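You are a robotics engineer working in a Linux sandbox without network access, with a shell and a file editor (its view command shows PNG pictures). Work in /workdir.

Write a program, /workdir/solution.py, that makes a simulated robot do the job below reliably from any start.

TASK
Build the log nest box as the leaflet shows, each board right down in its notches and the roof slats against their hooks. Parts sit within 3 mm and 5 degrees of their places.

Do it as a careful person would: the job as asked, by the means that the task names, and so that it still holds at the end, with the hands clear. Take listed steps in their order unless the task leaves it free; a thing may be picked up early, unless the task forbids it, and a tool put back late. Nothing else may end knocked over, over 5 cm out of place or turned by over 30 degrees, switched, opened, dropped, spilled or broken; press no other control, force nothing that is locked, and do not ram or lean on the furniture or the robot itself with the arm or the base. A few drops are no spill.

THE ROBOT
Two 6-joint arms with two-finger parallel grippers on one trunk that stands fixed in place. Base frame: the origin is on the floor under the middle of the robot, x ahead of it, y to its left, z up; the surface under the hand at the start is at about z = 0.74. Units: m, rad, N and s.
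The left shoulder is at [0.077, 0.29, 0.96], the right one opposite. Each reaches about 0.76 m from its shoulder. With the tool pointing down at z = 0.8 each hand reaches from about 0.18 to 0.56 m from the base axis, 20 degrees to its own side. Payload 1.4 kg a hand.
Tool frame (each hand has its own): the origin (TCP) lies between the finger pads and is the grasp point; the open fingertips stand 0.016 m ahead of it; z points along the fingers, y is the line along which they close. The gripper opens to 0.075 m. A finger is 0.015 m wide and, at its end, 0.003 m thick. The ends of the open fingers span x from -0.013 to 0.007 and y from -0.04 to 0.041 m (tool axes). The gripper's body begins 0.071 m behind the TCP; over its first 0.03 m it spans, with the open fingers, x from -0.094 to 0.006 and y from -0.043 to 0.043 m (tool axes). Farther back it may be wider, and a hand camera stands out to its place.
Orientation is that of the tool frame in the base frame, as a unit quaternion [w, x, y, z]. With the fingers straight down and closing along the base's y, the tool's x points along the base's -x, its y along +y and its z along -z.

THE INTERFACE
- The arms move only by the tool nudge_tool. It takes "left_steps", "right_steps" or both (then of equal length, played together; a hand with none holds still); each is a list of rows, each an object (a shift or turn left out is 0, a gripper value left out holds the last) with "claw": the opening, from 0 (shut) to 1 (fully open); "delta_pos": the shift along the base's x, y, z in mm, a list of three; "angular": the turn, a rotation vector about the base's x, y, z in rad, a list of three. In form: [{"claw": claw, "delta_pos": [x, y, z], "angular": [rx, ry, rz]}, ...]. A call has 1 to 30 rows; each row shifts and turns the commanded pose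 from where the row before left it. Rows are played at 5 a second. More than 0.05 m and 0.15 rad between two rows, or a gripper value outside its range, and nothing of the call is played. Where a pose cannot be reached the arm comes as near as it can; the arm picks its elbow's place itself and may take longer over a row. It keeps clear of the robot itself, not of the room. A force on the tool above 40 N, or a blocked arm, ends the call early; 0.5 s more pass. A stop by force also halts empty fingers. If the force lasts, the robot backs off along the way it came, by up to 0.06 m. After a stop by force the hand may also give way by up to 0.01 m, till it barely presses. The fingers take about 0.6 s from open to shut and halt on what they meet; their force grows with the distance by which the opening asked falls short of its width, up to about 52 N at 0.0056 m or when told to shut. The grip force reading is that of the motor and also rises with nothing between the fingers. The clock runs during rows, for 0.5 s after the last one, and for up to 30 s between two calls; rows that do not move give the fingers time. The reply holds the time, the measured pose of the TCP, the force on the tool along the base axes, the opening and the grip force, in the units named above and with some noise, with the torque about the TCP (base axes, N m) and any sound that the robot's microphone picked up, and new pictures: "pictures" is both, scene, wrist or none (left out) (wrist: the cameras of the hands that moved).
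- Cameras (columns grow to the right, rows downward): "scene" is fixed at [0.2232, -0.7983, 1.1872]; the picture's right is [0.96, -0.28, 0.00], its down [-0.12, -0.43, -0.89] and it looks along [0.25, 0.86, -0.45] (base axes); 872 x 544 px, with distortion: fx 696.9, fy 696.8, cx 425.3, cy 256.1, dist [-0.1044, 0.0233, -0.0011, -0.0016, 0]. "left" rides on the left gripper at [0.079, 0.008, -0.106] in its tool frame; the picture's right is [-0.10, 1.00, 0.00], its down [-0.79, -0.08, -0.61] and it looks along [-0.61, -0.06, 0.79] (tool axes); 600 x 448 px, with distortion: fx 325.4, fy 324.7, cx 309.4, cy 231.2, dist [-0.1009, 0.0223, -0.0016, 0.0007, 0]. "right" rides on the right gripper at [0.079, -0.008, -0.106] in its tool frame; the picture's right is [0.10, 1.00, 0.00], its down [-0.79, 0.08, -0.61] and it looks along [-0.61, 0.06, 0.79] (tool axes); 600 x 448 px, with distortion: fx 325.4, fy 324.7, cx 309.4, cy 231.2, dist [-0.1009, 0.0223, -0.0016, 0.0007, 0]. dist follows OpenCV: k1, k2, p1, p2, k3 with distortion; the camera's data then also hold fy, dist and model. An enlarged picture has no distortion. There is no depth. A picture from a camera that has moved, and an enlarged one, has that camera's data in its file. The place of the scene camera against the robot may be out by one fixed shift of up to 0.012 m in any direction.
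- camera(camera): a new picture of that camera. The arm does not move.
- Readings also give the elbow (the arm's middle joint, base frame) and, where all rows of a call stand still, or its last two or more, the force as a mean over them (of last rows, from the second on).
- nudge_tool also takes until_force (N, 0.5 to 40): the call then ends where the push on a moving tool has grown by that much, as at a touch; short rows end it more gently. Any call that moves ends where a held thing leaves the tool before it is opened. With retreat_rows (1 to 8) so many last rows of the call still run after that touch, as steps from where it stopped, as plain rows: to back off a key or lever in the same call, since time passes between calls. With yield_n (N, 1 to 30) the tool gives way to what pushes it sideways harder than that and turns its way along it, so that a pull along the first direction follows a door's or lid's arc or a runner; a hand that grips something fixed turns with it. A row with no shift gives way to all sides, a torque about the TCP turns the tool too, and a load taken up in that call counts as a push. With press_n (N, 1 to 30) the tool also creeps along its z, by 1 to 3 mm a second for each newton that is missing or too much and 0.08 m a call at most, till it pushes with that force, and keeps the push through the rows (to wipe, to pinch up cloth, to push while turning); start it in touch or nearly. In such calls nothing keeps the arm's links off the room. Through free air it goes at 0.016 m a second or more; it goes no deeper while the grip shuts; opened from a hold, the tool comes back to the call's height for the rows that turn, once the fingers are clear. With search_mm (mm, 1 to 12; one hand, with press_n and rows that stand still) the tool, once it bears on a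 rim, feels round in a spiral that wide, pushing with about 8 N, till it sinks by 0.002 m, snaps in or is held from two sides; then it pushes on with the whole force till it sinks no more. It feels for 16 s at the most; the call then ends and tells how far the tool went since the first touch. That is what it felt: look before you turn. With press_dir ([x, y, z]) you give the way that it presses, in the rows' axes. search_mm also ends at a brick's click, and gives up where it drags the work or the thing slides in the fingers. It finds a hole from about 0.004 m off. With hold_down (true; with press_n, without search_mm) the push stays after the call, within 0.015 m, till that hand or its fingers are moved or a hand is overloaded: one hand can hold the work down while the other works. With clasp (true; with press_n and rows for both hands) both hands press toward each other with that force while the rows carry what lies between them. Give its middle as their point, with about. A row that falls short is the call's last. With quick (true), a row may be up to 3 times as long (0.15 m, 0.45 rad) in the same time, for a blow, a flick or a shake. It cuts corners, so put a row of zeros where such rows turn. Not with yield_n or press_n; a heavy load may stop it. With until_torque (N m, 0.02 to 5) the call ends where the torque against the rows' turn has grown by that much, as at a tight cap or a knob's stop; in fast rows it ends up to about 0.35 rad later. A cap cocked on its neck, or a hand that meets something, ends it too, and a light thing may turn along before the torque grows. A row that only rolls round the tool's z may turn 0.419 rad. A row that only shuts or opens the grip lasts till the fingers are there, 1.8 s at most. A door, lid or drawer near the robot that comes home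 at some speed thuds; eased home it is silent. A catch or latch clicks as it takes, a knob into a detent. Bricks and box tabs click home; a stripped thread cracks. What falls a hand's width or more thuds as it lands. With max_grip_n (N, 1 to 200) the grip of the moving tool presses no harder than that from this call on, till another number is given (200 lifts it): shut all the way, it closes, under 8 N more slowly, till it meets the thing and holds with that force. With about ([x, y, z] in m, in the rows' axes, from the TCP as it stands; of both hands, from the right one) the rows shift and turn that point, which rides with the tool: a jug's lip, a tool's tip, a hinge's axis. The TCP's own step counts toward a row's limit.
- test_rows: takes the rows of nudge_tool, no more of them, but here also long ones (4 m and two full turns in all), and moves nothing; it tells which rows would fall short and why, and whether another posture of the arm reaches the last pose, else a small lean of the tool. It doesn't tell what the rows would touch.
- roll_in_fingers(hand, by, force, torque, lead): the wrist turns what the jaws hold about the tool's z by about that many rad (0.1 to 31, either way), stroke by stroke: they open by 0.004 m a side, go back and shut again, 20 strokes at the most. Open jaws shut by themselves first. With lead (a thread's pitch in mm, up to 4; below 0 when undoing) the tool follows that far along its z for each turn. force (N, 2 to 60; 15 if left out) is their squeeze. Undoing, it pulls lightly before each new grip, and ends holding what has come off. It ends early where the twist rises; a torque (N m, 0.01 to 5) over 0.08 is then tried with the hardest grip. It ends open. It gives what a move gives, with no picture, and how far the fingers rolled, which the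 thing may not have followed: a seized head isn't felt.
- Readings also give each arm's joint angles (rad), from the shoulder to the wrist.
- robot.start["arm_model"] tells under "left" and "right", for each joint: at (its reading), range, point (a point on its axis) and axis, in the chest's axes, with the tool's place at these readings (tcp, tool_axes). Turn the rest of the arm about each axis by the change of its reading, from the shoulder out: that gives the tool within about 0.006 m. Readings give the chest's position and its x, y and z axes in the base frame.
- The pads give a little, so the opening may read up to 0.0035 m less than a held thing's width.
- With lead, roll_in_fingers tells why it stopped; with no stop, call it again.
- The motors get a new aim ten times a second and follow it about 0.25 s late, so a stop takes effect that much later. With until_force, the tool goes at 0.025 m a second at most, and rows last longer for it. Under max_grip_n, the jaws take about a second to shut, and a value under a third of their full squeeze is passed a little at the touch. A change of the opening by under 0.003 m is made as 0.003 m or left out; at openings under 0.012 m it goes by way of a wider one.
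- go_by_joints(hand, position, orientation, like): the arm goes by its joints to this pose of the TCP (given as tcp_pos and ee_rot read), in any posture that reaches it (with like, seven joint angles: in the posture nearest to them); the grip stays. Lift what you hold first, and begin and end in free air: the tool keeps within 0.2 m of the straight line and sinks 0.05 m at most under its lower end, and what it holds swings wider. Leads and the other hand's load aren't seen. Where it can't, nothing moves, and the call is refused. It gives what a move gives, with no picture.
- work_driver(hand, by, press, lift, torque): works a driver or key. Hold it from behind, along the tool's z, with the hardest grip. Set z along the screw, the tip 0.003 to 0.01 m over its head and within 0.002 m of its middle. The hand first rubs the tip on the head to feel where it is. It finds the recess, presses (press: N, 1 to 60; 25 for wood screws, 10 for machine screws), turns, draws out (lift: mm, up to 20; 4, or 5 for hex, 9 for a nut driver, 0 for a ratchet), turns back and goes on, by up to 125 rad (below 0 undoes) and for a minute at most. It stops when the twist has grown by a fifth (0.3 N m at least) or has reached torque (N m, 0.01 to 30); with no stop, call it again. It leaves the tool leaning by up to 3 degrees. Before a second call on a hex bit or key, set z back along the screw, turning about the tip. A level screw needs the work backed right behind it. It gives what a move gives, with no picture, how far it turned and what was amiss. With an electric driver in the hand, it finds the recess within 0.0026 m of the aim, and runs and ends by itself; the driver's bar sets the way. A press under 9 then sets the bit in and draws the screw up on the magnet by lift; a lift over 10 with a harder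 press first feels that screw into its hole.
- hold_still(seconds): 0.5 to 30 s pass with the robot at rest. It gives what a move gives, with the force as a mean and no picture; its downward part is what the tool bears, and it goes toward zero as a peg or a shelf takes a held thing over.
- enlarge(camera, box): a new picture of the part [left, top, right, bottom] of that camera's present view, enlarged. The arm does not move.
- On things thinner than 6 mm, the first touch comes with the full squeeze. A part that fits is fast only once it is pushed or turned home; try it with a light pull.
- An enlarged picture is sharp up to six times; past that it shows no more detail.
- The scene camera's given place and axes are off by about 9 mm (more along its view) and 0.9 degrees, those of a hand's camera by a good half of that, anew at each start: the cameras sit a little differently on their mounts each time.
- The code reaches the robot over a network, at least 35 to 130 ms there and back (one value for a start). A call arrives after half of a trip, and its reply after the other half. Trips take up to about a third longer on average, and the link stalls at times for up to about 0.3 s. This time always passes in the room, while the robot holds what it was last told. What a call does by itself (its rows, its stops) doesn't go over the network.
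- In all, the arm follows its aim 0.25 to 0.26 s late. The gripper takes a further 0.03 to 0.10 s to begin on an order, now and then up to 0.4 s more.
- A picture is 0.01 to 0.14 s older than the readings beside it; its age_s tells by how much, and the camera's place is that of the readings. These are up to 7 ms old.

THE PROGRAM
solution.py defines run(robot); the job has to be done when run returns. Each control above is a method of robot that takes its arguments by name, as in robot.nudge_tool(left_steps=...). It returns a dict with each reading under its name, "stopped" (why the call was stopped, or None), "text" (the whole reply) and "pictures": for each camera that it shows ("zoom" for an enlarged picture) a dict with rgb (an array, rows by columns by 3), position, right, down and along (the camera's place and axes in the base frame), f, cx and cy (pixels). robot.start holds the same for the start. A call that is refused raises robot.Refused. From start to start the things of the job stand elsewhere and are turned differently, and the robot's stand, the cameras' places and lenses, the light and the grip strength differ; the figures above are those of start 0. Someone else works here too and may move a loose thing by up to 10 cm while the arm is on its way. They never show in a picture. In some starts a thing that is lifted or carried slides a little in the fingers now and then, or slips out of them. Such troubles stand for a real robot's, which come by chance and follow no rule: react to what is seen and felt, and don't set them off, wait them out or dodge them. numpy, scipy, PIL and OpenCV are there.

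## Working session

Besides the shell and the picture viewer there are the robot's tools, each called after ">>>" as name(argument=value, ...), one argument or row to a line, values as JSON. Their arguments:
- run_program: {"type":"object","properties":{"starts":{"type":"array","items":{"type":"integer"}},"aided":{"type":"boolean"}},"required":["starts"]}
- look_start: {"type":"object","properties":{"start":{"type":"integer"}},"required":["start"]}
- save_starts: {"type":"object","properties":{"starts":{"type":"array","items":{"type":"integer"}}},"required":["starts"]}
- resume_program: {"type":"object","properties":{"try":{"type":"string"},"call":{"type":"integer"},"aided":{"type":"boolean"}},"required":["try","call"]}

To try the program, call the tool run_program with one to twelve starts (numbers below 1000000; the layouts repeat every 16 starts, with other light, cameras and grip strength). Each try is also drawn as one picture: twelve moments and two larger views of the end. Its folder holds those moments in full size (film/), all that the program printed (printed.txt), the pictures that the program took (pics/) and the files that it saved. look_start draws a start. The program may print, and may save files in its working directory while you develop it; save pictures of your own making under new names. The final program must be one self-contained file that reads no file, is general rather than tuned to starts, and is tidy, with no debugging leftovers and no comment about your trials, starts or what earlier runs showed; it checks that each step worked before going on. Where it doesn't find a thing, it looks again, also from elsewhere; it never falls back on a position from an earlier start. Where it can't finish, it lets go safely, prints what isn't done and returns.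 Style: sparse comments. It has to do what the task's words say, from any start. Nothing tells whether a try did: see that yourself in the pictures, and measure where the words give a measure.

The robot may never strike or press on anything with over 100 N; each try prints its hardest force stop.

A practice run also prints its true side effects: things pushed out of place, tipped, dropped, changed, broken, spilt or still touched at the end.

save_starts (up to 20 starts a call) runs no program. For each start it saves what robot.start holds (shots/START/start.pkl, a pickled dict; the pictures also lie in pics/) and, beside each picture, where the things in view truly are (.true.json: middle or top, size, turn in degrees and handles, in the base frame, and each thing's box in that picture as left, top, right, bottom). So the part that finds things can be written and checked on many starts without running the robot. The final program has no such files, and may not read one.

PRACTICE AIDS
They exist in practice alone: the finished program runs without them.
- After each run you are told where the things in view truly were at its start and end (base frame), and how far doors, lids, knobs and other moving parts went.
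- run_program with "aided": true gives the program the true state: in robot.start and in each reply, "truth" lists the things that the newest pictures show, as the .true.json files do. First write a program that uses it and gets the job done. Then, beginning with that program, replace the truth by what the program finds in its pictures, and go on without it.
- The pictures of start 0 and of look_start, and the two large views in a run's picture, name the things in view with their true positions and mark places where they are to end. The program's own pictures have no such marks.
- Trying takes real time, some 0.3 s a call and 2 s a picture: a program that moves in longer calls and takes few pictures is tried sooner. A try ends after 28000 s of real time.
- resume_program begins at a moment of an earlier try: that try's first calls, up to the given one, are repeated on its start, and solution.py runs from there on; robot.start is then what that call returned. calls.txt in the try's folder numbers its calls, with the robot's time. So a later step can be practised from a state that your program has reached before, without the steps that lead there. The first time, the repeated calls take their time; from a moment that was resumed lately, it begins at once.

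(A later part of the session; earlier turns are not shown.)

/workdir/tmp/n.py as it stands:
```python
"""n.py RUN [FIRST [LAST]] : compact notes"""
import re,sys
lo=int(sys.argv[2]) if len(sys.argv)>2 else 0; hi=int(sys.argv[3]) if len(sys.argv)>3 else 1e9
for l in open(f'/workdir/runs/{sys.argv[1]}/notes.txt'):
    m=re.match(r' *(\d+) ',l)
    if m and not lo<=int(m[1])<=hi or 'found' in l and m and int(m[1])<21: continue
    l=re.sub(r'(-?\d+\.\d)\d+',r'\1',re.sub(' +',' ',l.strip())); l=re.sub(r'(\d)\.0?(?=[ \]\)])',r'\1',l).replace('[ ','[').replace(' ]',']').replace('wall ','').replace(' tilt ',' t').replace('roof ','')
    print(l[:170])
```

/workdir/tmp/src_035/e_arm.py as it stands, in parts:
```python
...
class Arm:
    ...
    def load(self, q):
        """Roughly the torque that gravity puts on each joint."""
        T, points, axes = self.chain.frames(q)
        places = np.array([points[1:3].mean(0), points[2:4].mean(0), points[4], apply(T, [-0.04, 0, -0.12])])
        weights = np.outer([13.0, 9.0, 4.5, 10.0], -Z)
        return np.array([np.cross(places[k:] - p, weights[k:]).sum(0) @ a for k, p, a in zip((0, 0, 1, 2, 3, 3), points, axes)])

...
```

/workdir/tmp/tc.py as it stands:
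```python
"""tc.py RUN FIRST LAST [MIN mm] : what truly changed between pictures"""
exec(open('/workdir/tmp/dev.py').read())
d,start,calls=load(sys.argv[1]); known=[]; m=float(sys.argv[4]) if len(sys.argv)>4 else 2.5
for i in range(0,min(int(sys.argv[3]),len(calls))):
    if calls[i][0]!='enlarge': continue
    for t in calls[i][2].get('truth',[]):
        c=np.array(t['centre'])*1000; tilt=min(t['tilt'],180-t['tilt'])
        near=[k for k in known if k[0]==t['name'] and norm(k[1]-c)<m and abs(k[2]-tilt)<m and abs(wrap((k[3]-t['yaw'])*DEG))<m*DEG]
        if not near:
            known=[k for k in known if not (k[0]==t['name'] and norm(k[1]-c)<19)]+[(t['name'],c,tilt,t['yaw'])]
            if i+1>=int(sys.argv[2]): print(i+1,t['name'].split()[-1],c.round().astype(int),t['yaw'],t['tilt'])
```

View /workdir/runs/035_start82/film.png

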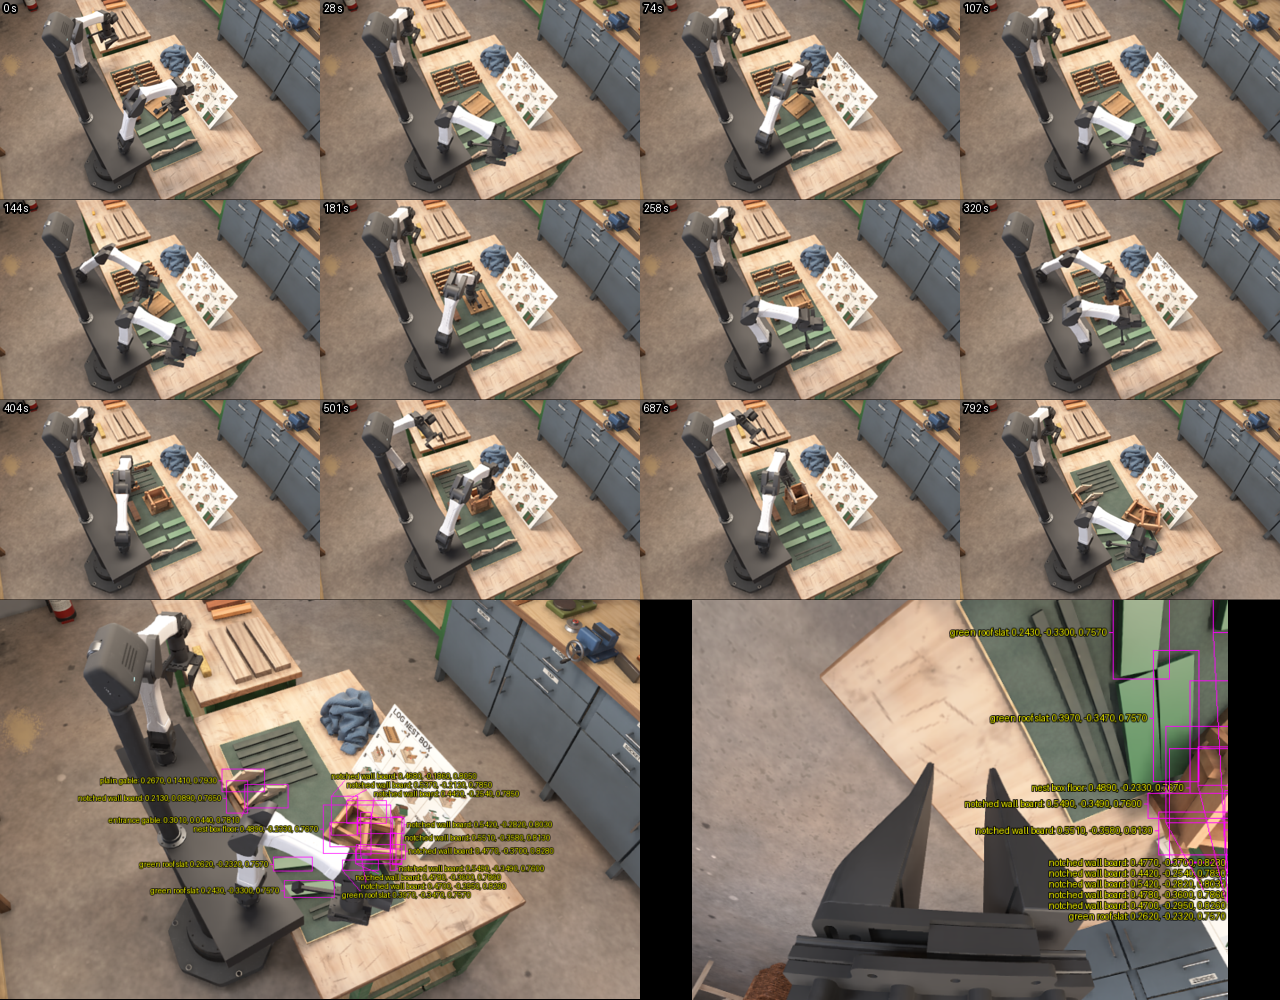

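```bash
cd /workdir && grep -v "^  \|^Trace\|^$\|outlook\|watch \|wriggle\|^[a-zA-Z_]" runs/035_start82/notes.txt | awk '$1>=405' | cut -c1-190 | sed 's/  */ /g' | head -120
```

```text
405 take right gable (254.9 -404.6 749.8 | -7.6 tilt 0.1) tool (280.2 -408.0 785.8 | 172.4 tilt 0.1) moved [-0.03 -0.13 -0.03]
409 gap 11.20 [-1.37 -0.09 -0.91] [ 0.12 -0.17 -0.17]
413 refind gable (392.7 -84.6 914.7 | 82.7 tilt 2.0) 17.25 66.41 0.48 [ 0.04 1.14 -8.97]
413 refind gable (393.6 -81.3 895.0 | 82.7 tilt 17.2) 41.24 64.96 0.48 [ 0.96 4.43 -28.66]
413 refind gable (392.2 -88.7 921.3 | 82.4 tilt 4.9) 15.90 67.19 0.48 [-0.48 -3.05 -2.39]
413 hover True [-22.51 -4.52 30.47]
414 REACH row 3 (row 3: joint 4 at its end (1 is at the shoulder); short by 0.004 m and 0.052 rad)
416 refind gable (400.7 -62.9 892.7 | 83.5 tilt 11.5) 37.96 59.20 0.48 [-0.23 -1.4 1.66]
416 refind gable (400.7 -63.2 892.7 | 83.5 tilt 11.4) 38.14 59.19 0.48 [-0.23 -1.71 1.6 ]
416 refind gable (400.7 -62.9 892.7 | 83.6 tilt 11.6) 37.95 59.21 0.48 [-0.2 -1.37 1.59]
416 entry True [-4.18 -9.34 28.16]
417 REACH row 2 (row 2: joint 4 at its end (1 is at the shoulder); short by 0.004 m and 0.035 rad)
417 line 28 [ 13.47 6.62 -32.65] [-10.49 4.04 -0.18]
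418 REACH row 2 (row 2: joint 4 at its end (1 is at the shoulder); short by 0.003 m and 0.035 rad)
418 line 26 [ 14.43 5.86 -31.03] [-9.76 4.03 -0.5 ]
419 REACH row 1 (row 1: joint 4 at its end (1 is at the shoulder); short by 0.003 m and 0.035 rad)
419 line 24 [ 13.72 4.18 -30.07] [-9.08 4.24 -0.96]
420 REACH row 1 (row 1: joint 4 at its end (1 is at the shoulder); short by 0.003 m and 0.035 rad)
420 line 22 [ 13.68 4.25 -29.87] [-9.08 4.24 -0.96]
421 REACH row 1 (row 1: joint 4 at its end (1 is at the shoulder); short by 0.004 m and 0.035 rad)
421 line 19 [ 13.46 3.76 -29.65] [-8.75 4.36 -1.15]
422 REACH row 1 (row 1: joint 4 at its end (1 is at the shoulder); short by 0.004 m and 0.035 rad)
422 line 17 [ 14.23 3.07 -28.43] [-8.09 4.47 -1.17]
423 REACH row 1 (row 1: joint 4 at its end (1 is at the shoulder); short by 0.004 m and 0.035 rad)
423 line 14 [ 13.04 2.9 -28.39] [-8.23 4.64 -1.2 ]
424 REACH row 1 (row 1: joint 4 at its end (1 is at the shoulder); short by 0.004 m and 0.035 rad)
424 line 12 [ 12.9 2.3 -27.86] [-7.64 4.83 -1.32]
425 REACH row 7 (row 7: joint 4 at its end (1 is at the shoulder); short by 0.004 m and 0.035 rad)
426 REACH row 1 (row 1: joint 4 at its end (1 is at the shoulder); short by 0.01 m and 0.052 rad)
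427 REACH row 1 (row 1: joint 4 at its end (1 is at the shoulder); short by 0.008 m and 0.07 rad)
428 REACH row 1 (row 1: joint 4 at its end (1 is at the shoulder); short by 0.009 m and 0.07 rad)
429 REACH row 1 (row 1: joint 4 at its end (1 is at the shoulder); short by 0.008 m and 0.07 rad)
430 REACH row 1 (row 1: joint 4 at its end (1 is at the shoulder); short by 0.009 m and 0.07 rad)
431 REACH row 1 (row 1: joint 4 at its end (1 is at the shoulder); short by 0.009 m and 0.07 rad)
432 REACH row 1 (row 1: joint 4 at its end (1 is at the shoulder); short by 0.008 m and 0.07 rad)
433 REACH row 1 (row 1: joint 4 at its end (1 is at the shoulder); short by 0.008 m and 0.07 rad)
436 down [ 0.28 -6.51 16.19] [-5.63 -4.4 1.4 ] play [1.42 0.72]
437 REACH row 2 (row 2: joint 4 at its end (1 is at the shoulder); short by 0.008 m and 0.017 rad)
438 REACH row 3 (row 3: joint 4 at its end (1 is at the shoulder); short by 0.004 m and 0.035 rad)
439 REACH row 1 (row 1: joint 4 at its end (1 is at the shoulder); short by 0.009 m and 0.07 rad)
440 REACH row 1 (row 1: joint 4 at its end (1 is at the shoulder); short by 0.009 m and 0.07 rad)
441 REACH row 1 (row 1: joint 4 at its end (1 is at the shoulder); short by 0.009 m and 0.07 rad)
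442 REACH row 1 (row 1: joint 4 at its end (1 is at the shoulder); short by 0.006 m and 0.052 rad)
443 REACH row 1 (row 1: joint 4 at its end (1 is at the shoulder); short by 0.008 m and 0.07 rad)
444 REACH row 1 (row 1: joint 4 at its end (1 is at the shoulder); short by 0.006 m and 0.052 rad)
445 REACH row 1 (row 1: joint 4 at its end (1 is at the shoulder); short by 0.009 m and 0.07 rad)
446 REACH row 1 (row 1: joint 4 at its end (1 is at the shoulder); short by 0.006 m and 0.052 rad)
447 REACH row 2 (row 2: joint 4 at its end (1 is at the shoulder); short by 0.003 m and 0.017 rad)
449 down [-0.58 -6.09 17.25] [-5.94 -3.28 1.32] play [2.25 0.67]
450 REACH row 1 (row 1: joint 4 at its end (1 is at the shoulder); short by 0.003 m and 0.035 rad)
451 REACH row 3 (row 3: joint 4 at its end (1 is at the shoulder); short by 0.004 m and 0.035 rad)
452 REACH row 1 (row 1: joint 4 at its end (1 is at the shoulder); short by 0.005 m and 0.052 rad)
453 REACH row 1 (row 1: joint 4 at its end (1 is at the shoulder); short by 0.007 m and 0.052 rad)
454 REACH row 1 (row 1: joint 4 at its end (1 is at the shoulder); short by 0.006 m and 0.052 rad)
455 REACH row 1 (row 1: joint 4 at its end (1 is at the shoulder); short by 0.005 m and 0.052 rad)
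456 REACH row 1 (row 1: joint 4 at its end (1 is at the shoulder); short by 0.005 m and 0.052 rad)
457 REACH row 1 (row 1: joint 4 at its end (1 is at the shoulder); short by 0.006 m and 0.052 rad)
458 REACH row 1 (row 1: joint 4 at its end (1 is at the shoulder); short by 0.004 m and 0.052 rad)
459 REACH row 1 (row 1: joint 4 at its end (1 is at the shoulder); short by 0.005 m and 0.052 rad)
460 REACH row 2 (row 2: joint 4 at its end (1 is at the shoulder); short by 0.003 m and 0.035 rad)
461 refind gable (495.8 -69.8 862.2 | 82.5 tilt 0.5) 81.97 108.12 0.60 [ 0.72 0.23 -3.41]
461 refind gable (493.8 -70.5 865.4 | 82.3 tilt 0.6) 87.47 131.31 0.60 [-1.27 -0.43 -0.22]
462 down [-1.19 -6.03 17.58] [-5.99 -2.4 1.38] play [ 2.66 -0.24]
463 REACH row 3 (row 3: joint 4 at its end (1 is at the shoulder); short by 0.003 m and 0.017 rad)
464 REACH row 2 (row 2: joint 4 at its end (1 is at the shoulder); short by 0.004 m and 0.035 rad)
465 REACH row 1 (row 1: joint 4 at its end (1 is at the shoulder); short by 0.007 m and 0.052 rad)
466 REACH row 1 (row 1: joint 4 at its end (1 is at the shoulder); short by 0.007 m and 0.052 rad)
467 REACH row 1 (row 1: joint 4 at its end (1 is at the shoulder); short by 0.006 m and 0.052 rad)
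467 STOPPED stopped in row 2 (right hand): the force on the tool passed its limit at 45 N (the readings are from after the stop); the commanded pose is now the measured one clock: 665.9 left
468 REACH row 1 (row 1: joint 4 at its end (1 is at the shoulder); short by 0.009 m and 0.052 rad)
469 REACH row 1 (row 1: joint 4 at its end (1 is at the shoulder); short by 0.007 m and 0.052 rad)
470 REACH row 1 (row 1: joint 4 at its end (1 is at the shoulder); short by 0.007 m and 0.07 rad)
471 REACH row 1 (row 1: joint 4 at its end (1 is at the shoulder); short by 0.006 m and 0.052 rad)
472 REACH row 1 (row 1: joint 4 at its end (1 is at the shoulder); short by 0.006 m and 0.07 rad)
473 REACH row 2 (row 2: joint 4 at its end (1 is at the shoulder); short by 0.004 m and 0.035 rad)
475 down [ 1.45 -4.08 8.84] [-4.43 -1.73 1.37] play [ 0.27 -0.49]
476 REACH row 1 (row 1: joint 4 at its end (1 is at the shoulder); short by 0.003 m and 0.017 rad)
488 down [-0.58 -1.73 6.13] [-4.18 1.01 2.52] play [-2.46 -0.09]
501 down [ 0.16 -1.53 7.32] [-2.95 1.34 1.55] play [-4.13 -1.05]
512 down [ 3.16 -1.81 2.95] [-3.28 -0.14 1.43] play [-3.06 -1.07]
514 TROUBLE the gable would not go down
515 refind floor (443.9 -60.8 749.5 | 84.8 tilt 0.0) 77.41 377.77 0.60 [0.91 5.49 0. ]
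515 refind floor (444.3 -60.9 749.5 | 85.9 tilt 0.0) 83.87 399.03 0.60 [1.37 5.4 0. ]
515 refind floor (444.4 -60.9 749.5 | 85.5 tilt 0.0) 82.89 395.97 0.60 [1.39 5.42 0. ]
515 refind floor (444.6 -61.0 749.5 | 85.1 tilt 0.1) 75.27 379.10 0.60 [1.66 5.29 0.02]
515 refind floor (444.3 -60.7 749.6 | 84.6 tilt 0.3) 72.65 381.92 0.60 [1.35 5.55 0.07]
517 REFUSED it found no way there; nothing moved
518 REFUSED row 1 steps farther than a row can; nothing moved
518 TROUBLE Traceback (most recent call last):
518 inspect [495.8 -74.15 865.12] left (469.6 -19.5 977.4 | -115.5 tilt 29.7)
519 REFUSED it found no way there; nothing moved
520 REFUSED row 1 steps farther than a row can; nothing moved
520 TROUBLE Traceback (most recent call last):
520 inspect [495.8 -74.15 865.12] left (436.8 -71.4 974.1 | 20.2 tilt 28.8)
521 REFUSED it found no way there; nothing moved
522 REFUSED row 1 steps farther than a row can; nothing moved
522 TROUBLE Traceback (most recent call last):
522 inspect [495.8 -74.15 865.12] left (437.5 -71.4 981.2 | 31.6 tilt 27.7)
523 REFUSED it found no way there; nothing moved
524 REFUSED row 1 steps farther than a row can; nothing moved
524 TROUBLE Traceback (most recent call last):
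524 inspect [495.8 -74.15 865.12] left (438.9 -67.8 989.6 | 26.6 tilt 26.6)
525 REFUSED it found no way there; nothing moved
526 REFUSED row 1 steps farther than a row can; nothing moved
526 TROUBLE Traceback (most recent call last):
526 inspect [495.8 -74.15 865.12] left (427.8 -75.8 967.1 | 56.0 tilt 33.4)
527 REFUSED it found no way there; nothing moved
528 REFUSED row 1 steps farther than a row can; nothing moved
528 TROUBLE Traceback (most recent call last):
528 inspect [495.8 -74.15 865.12] left (484.6 -9.6 980.8 | -109.7 tilt 31.5)
529 REFUSED it found no way there; nothing moved
532 refind floor (450.7 -62.4 749.5 | 84.1 tilt 0.0) 25.88 402.83 0.60 [7.76 3.85 0. ]
532 refind floor (481.2 -78.8 749.5 | 85.3 tilt 0.0) 35.72 437.25 0.60 [ 38.22 -12.53 0. ]
532 refind floor (481.4 -79.0 749.5 | 85.4 tilt 0.0) 35.41 443.42 0.60 [ 38.44 -12.72 -0. ]
532 refind floor (501.8 5.3 749.5 | 78.8 tilt 0.0) 27.15 344.64 0.60 [58.82 71.58 0. ]
532 refind floor (446.8 -26.3 749.5 | 83.2 tilt 0.0) 30.74 424.74 0.60 [ 3.86 39.95 -0. ]
532 inspect [495.8 -74.15 865.12] left (479.1 -3.1 995.9 | -104.9 tilt 32.9)
534 refind floor (449.9 -62.2 749.5 | 83.6 tilt 0.0) 31.53 425.89 0.60 [ 6.88 4.1 -0. ]
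534 refind floor (452.5 -55.8 749.5 | 76.3 tilt 0.0) 24.35 412.74 0.60 [ 9.57 10.48 0. ]
534 refind floor (504.9 9.7 749.5 | 81.8 tilt 0.0) 32.40 336.63 0.60 [61.98 76.01 0. ]
```

```bash
cd /workdir && cat src/a_kin.py | sed -n 1,175p; cat > tmp/t80.py <<'EOF'
import pickle,numpy as np
np.set_printoptions(precision=3,suppress=True,linewidth=170)
s,C=pickle.load(open('/workdir/runs/035_start82/log.pkl','rb'))
print([j['range'] for j in s['arm_model']['right']['joints']] if 'joints' in s['arm_model']['right'] else s['arm_model']['right'].keys())
for n in (412,413,414,417,425,426,467,513,514,517,529,530):
    c=C[n-1]
    if isinstance(c[2],str): print(n,c[0],c[1],c[2]); continue
    print(n,c[0],len(c[1].get('right_steps',[])),c[2].get('right_joint angles'),c[2].get('right_tcp_pos'),c[2].get('right_force'))
print(C[424][2]['text'][:700])
EOF
python tmp/t80.py
```

```text
import collections
import contextlib
import functools
import itertools
import math

import cv2
import numpy as np
from scipy.linalg import block_diag
from scipy.optimize import linear_sum_assignment
from scipy.sparse.csgraph import shortest_path
from scipy.spatial import ConvexHull
from scipy.spatial.transform import Rotation

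MM = 1e-3
DEG = math.pi / 180
X, Y, Z = np.eye(3)
MAT = 0.75
RANDOM = np.random.default_rng(0)


# ---------------------------------------------------------------- rigid motions

def pose(p=(0, 0, 0), R=np.eye(3)):
    T = np.zeros(np.shape(p)[:-1] + (4, 4))
    T[..., :3, :3], T[..., :3, 3], T[..., 3, 3] = R, p, 1
    return T


def shift(x=0.0, y=0.0, z=0.0):
    return pose((x, y, z))


def turn(vector):
    return pose(R=cv2.Rodrigues(np.asarray(vector, float))[0])


def inv(T):
    return pose(-T[:3, :3].T @ T[:3, 3], T[:3, :3].T)


def apply(T, points):
    return np.asarray(points) @ T[:3, :3].T + T[:3, 3]


def rotvec(R):
    return Rotation.from_matrix(R[:3, :3]).as_rotvec()


def nudged(T, d):
    """T shifted by d[:3] and turned about its own origin by d[3:], both in base axes."""
    return pose(T[:3, 3] + d[:3], turn(d[3:])[:3, :3] @ T[:3, :3])


def difference(A, B):
    """The d for which nudged(B, d) is A."""
    return np.r_[A[:3, 3] - B[:3, 3], rotvec(A[:3, :3] @ B[:3, :3].T)]


def between(A, B, count):
    d = difference(B, A)
    return [nudged(A, d * k / count) for k in range(1, count + 1)]


def norm(v):
    return float(np.linalg.norm(v))


def wrap(angle):
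    return (angle + math.pi) % (2 * math.pi) - math.pi


def heading(T):
    return math.atan2(T[1, 0], T[0, 0])


def level(x, y, z, yaw):
    return shift(x, y, z) @ turn(Z * yaw)


def sites_on_mat(xs, ys, degrees):
    x, y, yaw = np.reshape(np.meshgrid(xs, ys, degrees, indexing="ij"), (3, -1))
    return pose(np.c_[x, y, np.full(len(x), MAT)], Rotation.from_rotvec(np.outer(yaw * DEG, Z)).as_matrix())


def scatter(mm, degrees, T=np.eye(4)):
    """The covariance of a pose known to so many millimetres and degrees: one number each, or three in the axes of T."""
    return spun(T) @ np.diag(np.r_[np.full(3, MM) * mm, np.full(3, DEG) * degrees] ** 2) @ spun(T).T


def carry(lever):
    """Turns a small motion of a body at one point into its motion at another."""
    C = np.eye(6)
    C[:3, 3:] = np.cross(lever, np.eye(3))
    return C


def spun(T):
    return np.kron(np.eye(2), T[:3, :3])


DOWN = pose(R=np.diag([-1.0, 1.0, -1.0]))


# ---------------------------------------------------------------- arm kinematics

class Chain:
    """Forward and inverse kinematics of one arm, from the model that the robot reports."""
    JOINTS = [0, 1, 3, 4, 5, 6]

    def __init__(self, model, chest):
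        at, point, axis, limits = (np.array(model[k], float)[self.JOINTS] for k in ("at", "point", "axis", "range"))
        axis /= np.linalg.norm(axis, axis=1, keepdims=True)
        self.low, self.high = limits.T
        self.point, self.axis = np.zeros((6, 3)), np.zeros((6, 3))
        T = pose(chest)
        for j in range(6):
            self.point[j], self.axis[j] = apply(T, point[j]), np.round(T[:3, :3] @ axis[j])
            T = T @ pose(point[j]) @ turn(-at[j] * axis[j]) @ pose(-point[j])
        self.twists = np.array([pose(np.cross(p, a), np.cross(np.eye(3), a)) for p, a in zip(self.point, self.axis)])
        self.twists[:, 3, 3] = 0
        self.tool = T @ pose(model["tcp"], np.array(model["tool_axes"]).T)
        self.tool[:3, :3] = np.round(self.tool[:3, :3])
        self.wrist = np.array([self.point[5, 0], *self.point[4, 1:]])
        self.wrist_in_tool = apply(inv(self.tool), self.wrist)
        self.links = [(b - a)[[0, 2]] for a, b in zip(self.point[1:4], [*self.point[2:4], self.wrist])]

    def stages(self, q):
        q = np.asarray(q)[..., None, None]
        steps = np.eye(4) + np.sin(q) * self.twists + (1 - np.cos(q)) * (self.twists @ self.twists)
        return np.array(list(itertools.accumulate(np.moveaxis(steps, -3, 0), np.matmul)))

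    def forward(self, q):
        """The tool's pose for any array of joint angles."""
        return self.stages(q)[-1] @ self.tool

    def frames(self, q):
        """The tool's pose, and a point and the axis of every joint."""
        stages = self.stages(q)
        points, axes = np.einsum("jab,kjb->kja", stages[:, :3, :3], [self.point, self.axis])
        return stages[-1] @ self.tool, points + stages[:, :3, 3], axes

    def solve(self, T):
        """Elbow-up joint angles for any array of tool poses, and the reach (m) that each leaves to spare."""
        R = T[..., :3, :3]
        w = T[..., :3, 3] + R @ self.wrist_in_tool - self.point[0]
        swing = np.arctan2(w[..., 1], w[..., 0])
        out = np.cos(swing)[..., None] * R[..., 0, :] + np.sin(swing)[..., None] * R[..., 1, :]
        side = np.cos(swing)[..., None] * R[..., 1, :] - np.sin(swing)[..., None] * R[..., 0, :]
        sign = self.tool[1, 2]
        q5 = np.arccos(np.clip(side[..., 2] * sign, -1, 1))
        pitch = np.arctan2(out[..., 2], R[..., 2, 2]) % (2 * math.pi)
        q6 = np.arctan2(side[..., 0], side[..., 1]) * self.axis[5, 1] * sign
        (a, b, c), tilt = [norm(v) for v in self.links], [math.atan2(*v) for v in self.links]
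        r = np.hypot(w[..., 0], w[..., 1]) - (self.point[1, 0] - self.point[0, 0]) - c * np.sin(pitch + tilt[2])
        h = w[..., 2] - (self.point[1, 2] - self.point[0, 2]) - c * np.cos(pitch + tilt[2])
        bend = np.arccos(np.clip((r * r + h * h - a * a - b * b) / (2 * a * b), -1, 1))
        q2 = np.arctan2(r, h) - np.arctan2(b * np.sin(bend), a + b * np.cos(bend)) - tilt[0]
        q3 = bend + tilt[0] - tilt[1]
        q = np.stack([swing * self.axis[0, 2], q2, q3, pitch - q2 - q3, q5, q6], -1)
        return q, a + b - np.hypot(r, h)

    def inverse(self, T):
        return self.solve(T)[0]

    def forearm(self, T):
        """Points along the forearm, from the elbow to the wrist, for an array of tool poses."""
        q = self.inverse(T)
        points = [self.point[1] - self.point[0]]
        for (out, up), angle in zip(self.links, np.cumsum(q[..., 1:4], -1).T):
            c, s = np.cos(angle), np.sin(angle)
            points.append(points[-1] + np.stack([out * c + up * s, 0 * c, up * c - out * s], -1))
        points = np.concatenate([np.linspace(points[1], points[2], 6), points[3][None]])
        swing = q[..., 0] * self.axis[0, 2]
        return self.point[0] + np.stack([points[..., 0] * np.cos(swing), points[..., 0] * np.sin(swing), points[..., 2]], -1)
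dict_keys(['at', 'range', 'point', 'axis', 'slides', 'tcp', 'tool_axes'])
412 enlarge 0 None None None
413 enlarge 0 None None None
414 nudge_tool 8 [0.785, 0.805, 0.0, 0.836, 1.541, 1.684, -0.644] [0.3849, -0.0392, 0.9506] [-2.8, -2.6, 1.4]
417 nudge_tool 5 [0.789, 0.81, 0.0, 0.833, 1.539, 1.688, -0.639] [0.3847, -0.0376, 0.9498] [2.5, 1.2, 6.2]
425 nudge_tool 7 [0.827, 0.853, 0.0, 0.841, 1.545, 1.759, -0.609] [0.3794, -0.0355, 0.935] [-7.5, -8.6, 6.4]
426 nudge_tool 2 [0.829, 0.852, 0.0, 0.841, 1.539, 1.761, -0.607] [0.3797, -0.0342, 0.935] [4.0, 4.6, 11.3]
467 nudge_tool 2 [0.836, 0.864, 0.0, 0.812, 1.543, 1.803, -0.59] [0.3851, -0.0328, 0.9386] [0.2, 1.6, 1.7]
513 nudge_tool 4 [0.799, 0.792, 0.0, 0.979, 1.429, 1.684, -0.656] [0.3791, -0.0368, 0.9215] [-2.2, 0.9, 3.7]
514 nudge_tool 3 [0.801, 0.775, 0.0, 0.944, 1.477, 1.686, -0.672] [0.3778, -0.0389, 0.9376] [3.8, 3.7, -1.1]
517 go_by_joints {'hand': 'right', 'position': [0.3814216889923121, -0.03701573051766116, 0.963392568502389], 'orientation': [-0.03384691834532952, -0.6607722331759057, 0.7475618904016957, -0.05818644173082237], 'like': [0.8008086042591461, 0.7749103970484812, 0.0, 0.9468407613365534, 1.473994249871923, 1.685667844218168, -0.6712611979225604]} it found no way there; nothing moved
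529 go_by_joints {'hand': 'right', 'position': [0.3814216889923121, -0.03701573051766116, 0.963392568502389], 'orientation': [-0.03384691834532952, -0.6607722331759057, 0.7475618904016957, -0.05818644173082237], 'like': [0.8008086042591461, 0.7749103970484812, 0.0, 0.9468407613365534, 1.473994249871923, 1.685667844218168, -0.6712611979225604]} it found no way there; nothing moved
530 nudge_tool 19 [-0.99, 0.099, 0.0, 1.848, 1.196, 1.597, -0.222] [0.1872, -0.5188, 0.9481] [1.3, -2.2, 0.2]
clock: 629.5
left_tcp_pos: [0.3798, 0.2398, 1.0819]
left_ee_rot: [0.444, 0.676, 0.576, -0.117]
left_force: [0.0, 1.1, 0.1]
left_torque: [0.01, 0.05, 0.01]
left_finger_gap: 0.0749
left_grip_force: 0.0
left_joint angles: [-0.131, -0.176, 0.0, 1.766, 1.136, 0.682, -1.66]
left_elbow: [0.0339, 0.2969, 1.2201]
right_tcp_pos: [0.3794, -0.0355, 0.935]
right_ee_rot: [-0.038, -0.658, 0.746, -0.099]
right_force: [-7.5, -8.6, 6.4]
right_torque: [-0.01, -0.25, 0.05]
right_finger_gap: 0.0109
right_grip_force: 60.1
right_joint angles: [0.827, 0.853, 0.0, 0.841, 1.545, 1.759, -0.609]
right_elbow: [0.208, -0.139, 1.1331]
right hand out of reach, approached as far as the arm can: row 7 (row 7: joint 4 at its 
```

```bash
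cd /workdir && f(){ python tmp/n.py 035_start$1 $2 $3 | grep -v "outlook\|watch " | cut -c1-150; echo; }; f 81 321 345; f 84 527 545; f 86 250 275; grep -n "would not" runs/035_start77/notes.txt; python - <<'EOF'
import glob,re,collections
c=collections.defaultdict(list)
for f in sorted(glob.glob('/workdir/runs/035*/notes.txt')):
    n=0
    for l in open(f):
        if ' take ' in l and '(' in l: kind=l.split('(')[0].split()[-1]
        if 'entry' in l: n=0; first=True
        if 'wriggle' in l and l.split()[0].isdigit(): n+=1
        if 'down [' in l and first: c[kind].append(n); first=False
for k,v in c.items(): print(k,sorted(collections.Counter(v).items()))
EOF
```

```text
321 hover True [1.1 0.4 46.5]
324 entry True [0.9 3.4 31.6]
325 line 28 [-0.1 -0.1 -28.5] [0 0 -0.1]
326 line 19 [-0.2 0.5 -19.4] [0 0 -0.2]
327 line 14 [-0.4 0.3 -14.1] [-0 0 -0.3]
328 wriggle 0 [0 -2.2 9.9 -0.4 -0.3 -0]
329 wriggle 2 [-0 -1.9 9.8 -0.3 -0.3 0.6]
330 wriggle -2 [0.4 -3.6 10.2 -0.7 -0.6 -1.7]
331 wriggle 3 [-0.3 -1.7 10.5 -0.6 -0.5 1.6]
332 wriggle -3 [0.2 -6 10.3 -1.2 -0.6 -3]
333 wriggle 3 [-0.5 -2.2 10.2 -0.7 -0.6 1.8]
334 wriggle -3 [0.5 -6.2 10.4 -1.4 -0.6 -3.2]
335 wriggle 4 [-0.4 -2.1 10.1 -0.7 -0.5 2.7]
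336 wriggle -4 [0.4 -7.3 10.5 -1.6 -0.6 -3.8]
339 down [-0.1 -6.2 10.7] [-1.6 -0.4 -1.8] play [-0.3 -0.6]
341 wriggle 0 [-0.7 0.1 1.1 0.1 0 0.3]
344 down [-0.7 0 0.7] [0 -0.1 0.1] play [-0.5 -0.5]
344 square [-1 -0.4 0]
345 square [-1 -0.4 0]

527 entry True [-1.3 1.5 30.6]
528 line 28 [0.6 0.3 -29.3] [0.2 -0.2 0]
529 line 26 [-0.3 0.3 -26.3] [0.1 -0.1 -0.1]
530 line 19 [0.5 0 -18.2] [0.2 -0.1 -0]
531 line 14 [0.7 -0.4 -14.3] [0.1 -0.1 0]
532 line 12 [0 0.2 -14] [0.1 -0 0]
533 wriggle 0 [2.3 -0.7 9.3 -0.4 -1 0]
534 wriggle 2 [2.4 0.6 8.5 -0.3 -0.8 1.2]
535 wriggle -2 [2.3 -0.5 9.4 -0.4 -1.1 -0.8]
536 wriggle 3 [2.8 0.1 8.9 -0.6 -0.9 1.7]
537 wriggle -3 [3 -0.4 9.2 -0.7 -1.3 -1.3]
538 wriggle 3 [3.9 0.8 8.9 -0.3 -1.1 2]
539 wriggle -3 [3.4 -1.4 9.7 -0.5 -1.6 -1.4]
540 wriggle 4 [3.5 0.9 8.6 -0.1 -1.2 2.6]
541 wriggle -4 [4 -0.7 9.3 -0.5 -1.6 -2.2]
544 down [4.1 0.1 8.9] [-0.6 -0.2 0] play [1.3 -0.9]

250 entry True [-0.9 0.8 31.9]
251 line 28 [0.8 0.2 -28.8] [0.1 -0.2 0]
252 line 26 [-1.3 1.6 -23.4] [0.1 -0 0.1]
253 line 24 [-1 1.4 -23.2] [0.1 -0 0.1]
254 line 22 [-1.1 0.2 -24.1] [-0.3 -0 0.2]
255 line 19 [-0.3 0.9 -16.1] [-0 -0 0]
256 line 17 [-0.2 0.9 -16] [-0 -0 0]
257 line 14 [-0.7 0.3 -16.6] [0.1 0.1 0]
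258 line 12 [-0.7 -0.6 -14.9] [0.2 0.2 0]
259 wriggle 0 [0.6 0.3 6.1 0 -0.2 -0]
260 wriggle 2 [0.7 0 5.7 0 -0.3 0.9]
263 refind board (413.2 -8.8 854.2 | -89.7 t9.2) 10.9 43.3 0.4 [-0.1 2.9 4.3]
263 refind board (413.3 -8 863.1 | -89.7 t2.5) 6.5 26.1 0.4 [-0 3.6 13.2]
263 refind board (413.5 -53.7 847.9 | -89.6 t2.7) 7.1 37.4 0.4 [0.2 -41.9 -1.9]
263 down [0.3 0.1 5.5] [0.3 -3.3 0.4] play [0 -0.5]
265 wriggle 0 [1.6 1.5 7.7 -0.2 -0.8 -0.3]
266 wriggle 2 [1.5 1.1 7.7 -0.3 -0.8 0.5]
267 wriggle -2 [1.9 1 7.8 -0.2 -0.7 -1.1]
268 wriggle 3 [2.3 0.8 7.5 -0.4 -0.8 1.3]
269 wriggle -3 [2.4 0.7 7.4 -0.3 -0.8 -1.2]
270 wriggle 3 [2.6 0.5 7.5 -0.3 -0.9 1.3]
271 wriggle -3 [2.4 0.9 7.5 -0.3 -0.8 -1.3]
272 wriggle 4 [1.9 1.4 7.9 -0.2 -0.6 1.8]
273 wriggle -4 [1.4 1 7.5 -0.1 -0.7 -1.8]

167:245 TROUBLE the wall board would not go down
board [(1, 102), (2, 10), (3, 4), (4, 3), (9, 2)]
gable [(1, 18), (2, 1), (3, 1), (4, 1), (8, 1), (9, 2)]
slat [(0, 43)]
ridge [(1, 3), (2, 1), (3, 3), (4, 1), (5, 1), (9, 1)]
```

```bash
cd /workdir && f(){ python tmp/n.py 035_start$1 $2 $3 | grep -v "outlook" | cut -c1-150; echo; }; f 77 218 262; python tmp/tc.py 035_start77 218 262 | cut -c1-150 | head -20
```

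```text
222 watch True [-0.8 0 0.2 0 0.6 0]
222 hover True [-1.6 0.1 45.7]
225 watch True [0 0 0 0 -0 0]
225 entry True [-1.1 2 21.4]
226 line 28 [0 -1.9 -28.5] [0 -0.1 -0.2]
227 line 26 [1 -0.7 -27.5] [-0.1 -0.1 -0]
228 line 24 [0.4 0.1 -28] [0 -0.1 -0]
229 line 19 [-2.4 2 -24.5] [0.6 0.3 -0]
230 line 17 [-1.8 2.8 -19.8] [0.5 0.5 0.3]
231 line 14 [-1.2 2.2 -20.5] [0.8 0.7 0.1]
232 line 12 [-2.8 1.3 -20.2] [1 1 0.1]
233 wriggle 0 [4.2 -1.7 18.5 -1.2 -2 -0]
234 wriggle 2 [2.7 -1.5 18.2 -1.3 -1.9 1.7]
235 wriggle -2 [4 -3.5 19.1 -1.4 -2.7 -1.6]
236 wriggle 3 [4.4 -1.3 19 -1.6 -2.2 3]
237 wriggle -3 [5.7 -6.1 19.4 -1.6 -3.2 -2.4]
238 wriggle 3 [8.3 -4.1 18.9 -2.3 -2.8 3.1]
239 wriggle -3 [8.5 -10.2 20.9 -2.5 -3.8 -2.7]
240 wriggle 4 [8.7 -4.9 18.4 -2.1 -2.8 3.9]
241 wriggle -4 [8.9 -11.5 20.2 -2.7 -3.8 -3.3]
244 watch True [-0.3 -0.1 -1.5 -0 2.4 -0.1]
244 down [9.5 -9.2 20] [-3.3 -1 -0.2] play [-0.2 -0]
245 TROUBLE the board would not go down
250 watch True [-0.7 0 0.3 0 0.3 0]
250 hover True [-1.4 2.9 37.1]
253 watch True [-0 0 0 0 -0 0]
253 entry True [-1.5 0.4 29.6]
254 line 28 [-0.5 0.5 -28.5] [0.1 -0 -0]
255 line 26 [0.2 0.3 -27.4] [0 -0.1 -0]
256 line 19 [0.4 -0.8 -21] [0 0.2 0.3]
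257 line 17 [0 -0.2 -20.5] [0.4 0.1 0]
258 line 14 [0 0.1 -13.8] [0 0.1 0]
259 wriggle 0 [-0.2 -0.5 0.9 0.2 -0 -0.1]
262 watch True [-0 -0.1 0.1 -0 -0 0]
262 down [0.4 -0.7 0.7] [0 -0.3 0] play [-0.3 -0]
262 square [-0.9 0.7 0]

220 board [ 439 -154  870] -15.0 3
224 board [ 440 -152  845] -15.0 1
243 board [ 447 -167  845] -16.0 3
248 board [ 441 -152  861] -15.0 2
252 board [ 440 -154  854] -15.0 0
261 board [ 441 -156  825] -15.0 0
```

```bash
cd /workdir && python tmp/n.py 035_start78 | grep "TROUBLE\|shove\|rescue\|lost\|found\|sites\|choose\|set down\|take.*slat" | cut -c1-150 | tail -n +17 | head -70
```

```text
275 found board (369.8 222.5 769.8 | 0.3 t0) 14.7 0
277 shove 40 None
277 TROUBLE no board can be taken
277 choose board 3 2.8
306 choose board 4 0.1
332 choose board 4 0.8
358 choose gable 5 0.7
387 choose gable 5 8.3
448 choose slat 6 0.0
451 take right slat (542.7 -116.8 753.3 | -179.7 t0.5) tool (526.3 -116.9 768.3 | -179.7 t10.5) moved [2.4 10 -1.1]
457 TROUBLE the fingers missed the slat
457 choose slat 6 6.6
459 lost slat (542.7 -116.7 753.4 | -179.7 t0.5)
459 found slat (541.7 -59.2 754 | -3.4 t0) 30.4 0
459 take right slat (542.7 -116.7 753.4 | -179.7 t0.5) tool (479.8 -117.1 767.3 | -179.7 t30.5) moved [-0 0 0]
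459 TROUBLE the slat is not where it was
459 choose slat 6 0.5
462 take left slat (372.6 -127.7 754.4 | -179.7 t0.3) tool (353.6 -127.8 769.6 | -179.8 t20) moved [-0 -0 -0]
485 choose slat 6 0.0
487 take right slat (543.2 -206.8 754.2 | 0.3 t0.1) tool (526.9 -206.9 769.4 | -179.7 t10) moved [-0 0 0]
514 choose slat 7 0.2
516 take right slat (373.2 -207.9 754.3 | -179.7 t0.1) tool (356.9 -207.9 769.4 | -179.7 t10) moved [0 0 -0]
546 shove 40 None
546 TROUBLE no slat can be taken
550 shove 40 None
550 TROUBLE no slat can be taken
554 shove 40 None
554 TROUBLE no slat can be taken
558 shove 40 None
558 TROUBLE no slat can be taken
562 shove 40 None
562 TROUBLE no slat can be taken
566 shove 40 None
566 TROUBLE no slat can be taken
570 shove 40 None
570 TROUBLE no slat can be taken
574 shove 40 None
574 TROUBLE no slat can be taken
578 shove 40 None
578 TROUBLE no slat can be taken
582 shove 40 None
582 TROUBLE no slat can be taken
586 shove 40 None
586 TROUBLE no slat can be taken
590 shove 40 None
590 TROUBLE no slat can be taken
594 shove 40 None
594 TROUBLE no slat can be taken
598 shove 40 None
598 TROUBLE no slat can be taken
```

View /workdir/runs/035_start78/film.png

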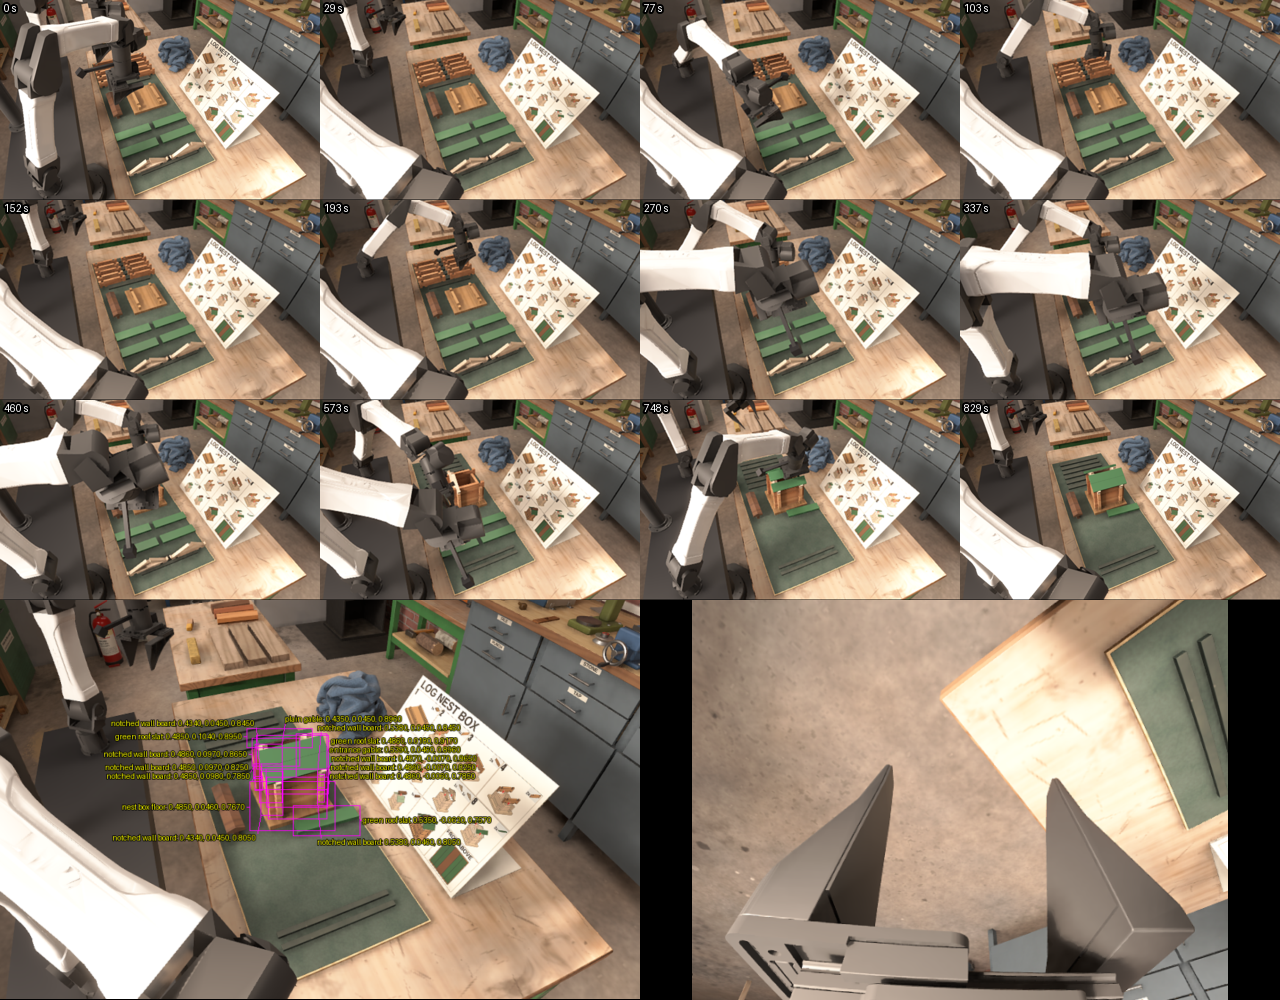

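```bash
cd /workdir && python tmp/tc.py 035_start78 446 460 | cut -c1-150 | head; python tmp/n.py 035_start78 225 278 | grep -v "outlook\|watch\|line\|wriggle" | cut -c1-150; cat tmp/st.py
```

```text
451 slat [ 536 -106  757] -89.0 0
459 slat [535 -62 757] -93.0 0
227 entry True [-0.4 -0.1 33.7]
237 down [-0.2 -0.4 0.5] [0 0 0] play [0 0.1]
241 placed [0.1 0.2 0.7] [-0 0 0] 0 (492 48 749.4 | 90.5 t0.1)
241 choose board 3 0.0
243 take left board (369.2 358 769.8 | -179.7 t0.2) tool (352.9 357.9 783.4 | -179.8 t9.9) moved [-0 0 0]
246 gap 11.4 [-0 -0.5 -0.5] [-0 -0.1 0]
250 hover True [-3.5 1.4 46.1]
253 entry True [-2.1 1 32.7]
265 down [0.2 0 0.4] [0.3 -0.2 0.1] play [-0.6 0.2]
265 square [-1 0.2 0]
266 square [-1 0.2 0]
267 square [-1 0.2 0]
272 placed [-0.5 -0 0.7] [-0.6 -0 0.3] 0 (491.8 48.1 749.4 | 90.4 t0.1)
272 inspect [369 403 769.8] left (391.4 372.6 874.2 | 140.6 t19.9)
275 found board (369.8 222.5 769.8 | 0.3 t0) 14.7 0
275 inspect [541.1 403.8 769.7] left (530.9 365.5 873 | 107.3 t20)
277 shove 40 None
277 TROUBLE no board can be taken
277 choose board 3 2.8
exec(open('/workdir/tmp/dev.py').read())
import io,base64,zlib
class Recorder: pass
exec(open('/workdir/tmp/hooks.py').read().split('FIRST = 0')[1].split('def snapshot')[0])
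def state(run,n):
    st=load(run)[1]
    if 'arm_model' not in st or 'left' not in st['pictures']: st=load('023_start33')[1]
    J=Builder(Fake(st)); J.bench=B=unpack(open(f'/workdir/runs/{run}/state_{n}.txt').read(),None); J.arms,J.belief,J.look=B.arms,B.belief,B.look; return J
_state=state
def state(run,n):
    J=_state(run,n)
    for a in J.arms:
        if not hasattr(a,'lens'): a.lens=(325.,np.array([305,228.]),np.array([600,448]))
    return J
_state2=state
def upgrade(J):
    for a in J.arms: a.adrift=getattr(a,'adrift',False)
    for p in J.bench.parts:
        p.taps=getattr(p,'taps',0)
        if not hasattr(p,'slot'): p.slot=min((s for s in SLOTS if s.shape is p.shape),key=lambda s:norm(misfit(p,s)[0][:3])) if p.fitted else None
    return J
def state(run,n): return upgrade(_state2(run,n))
```

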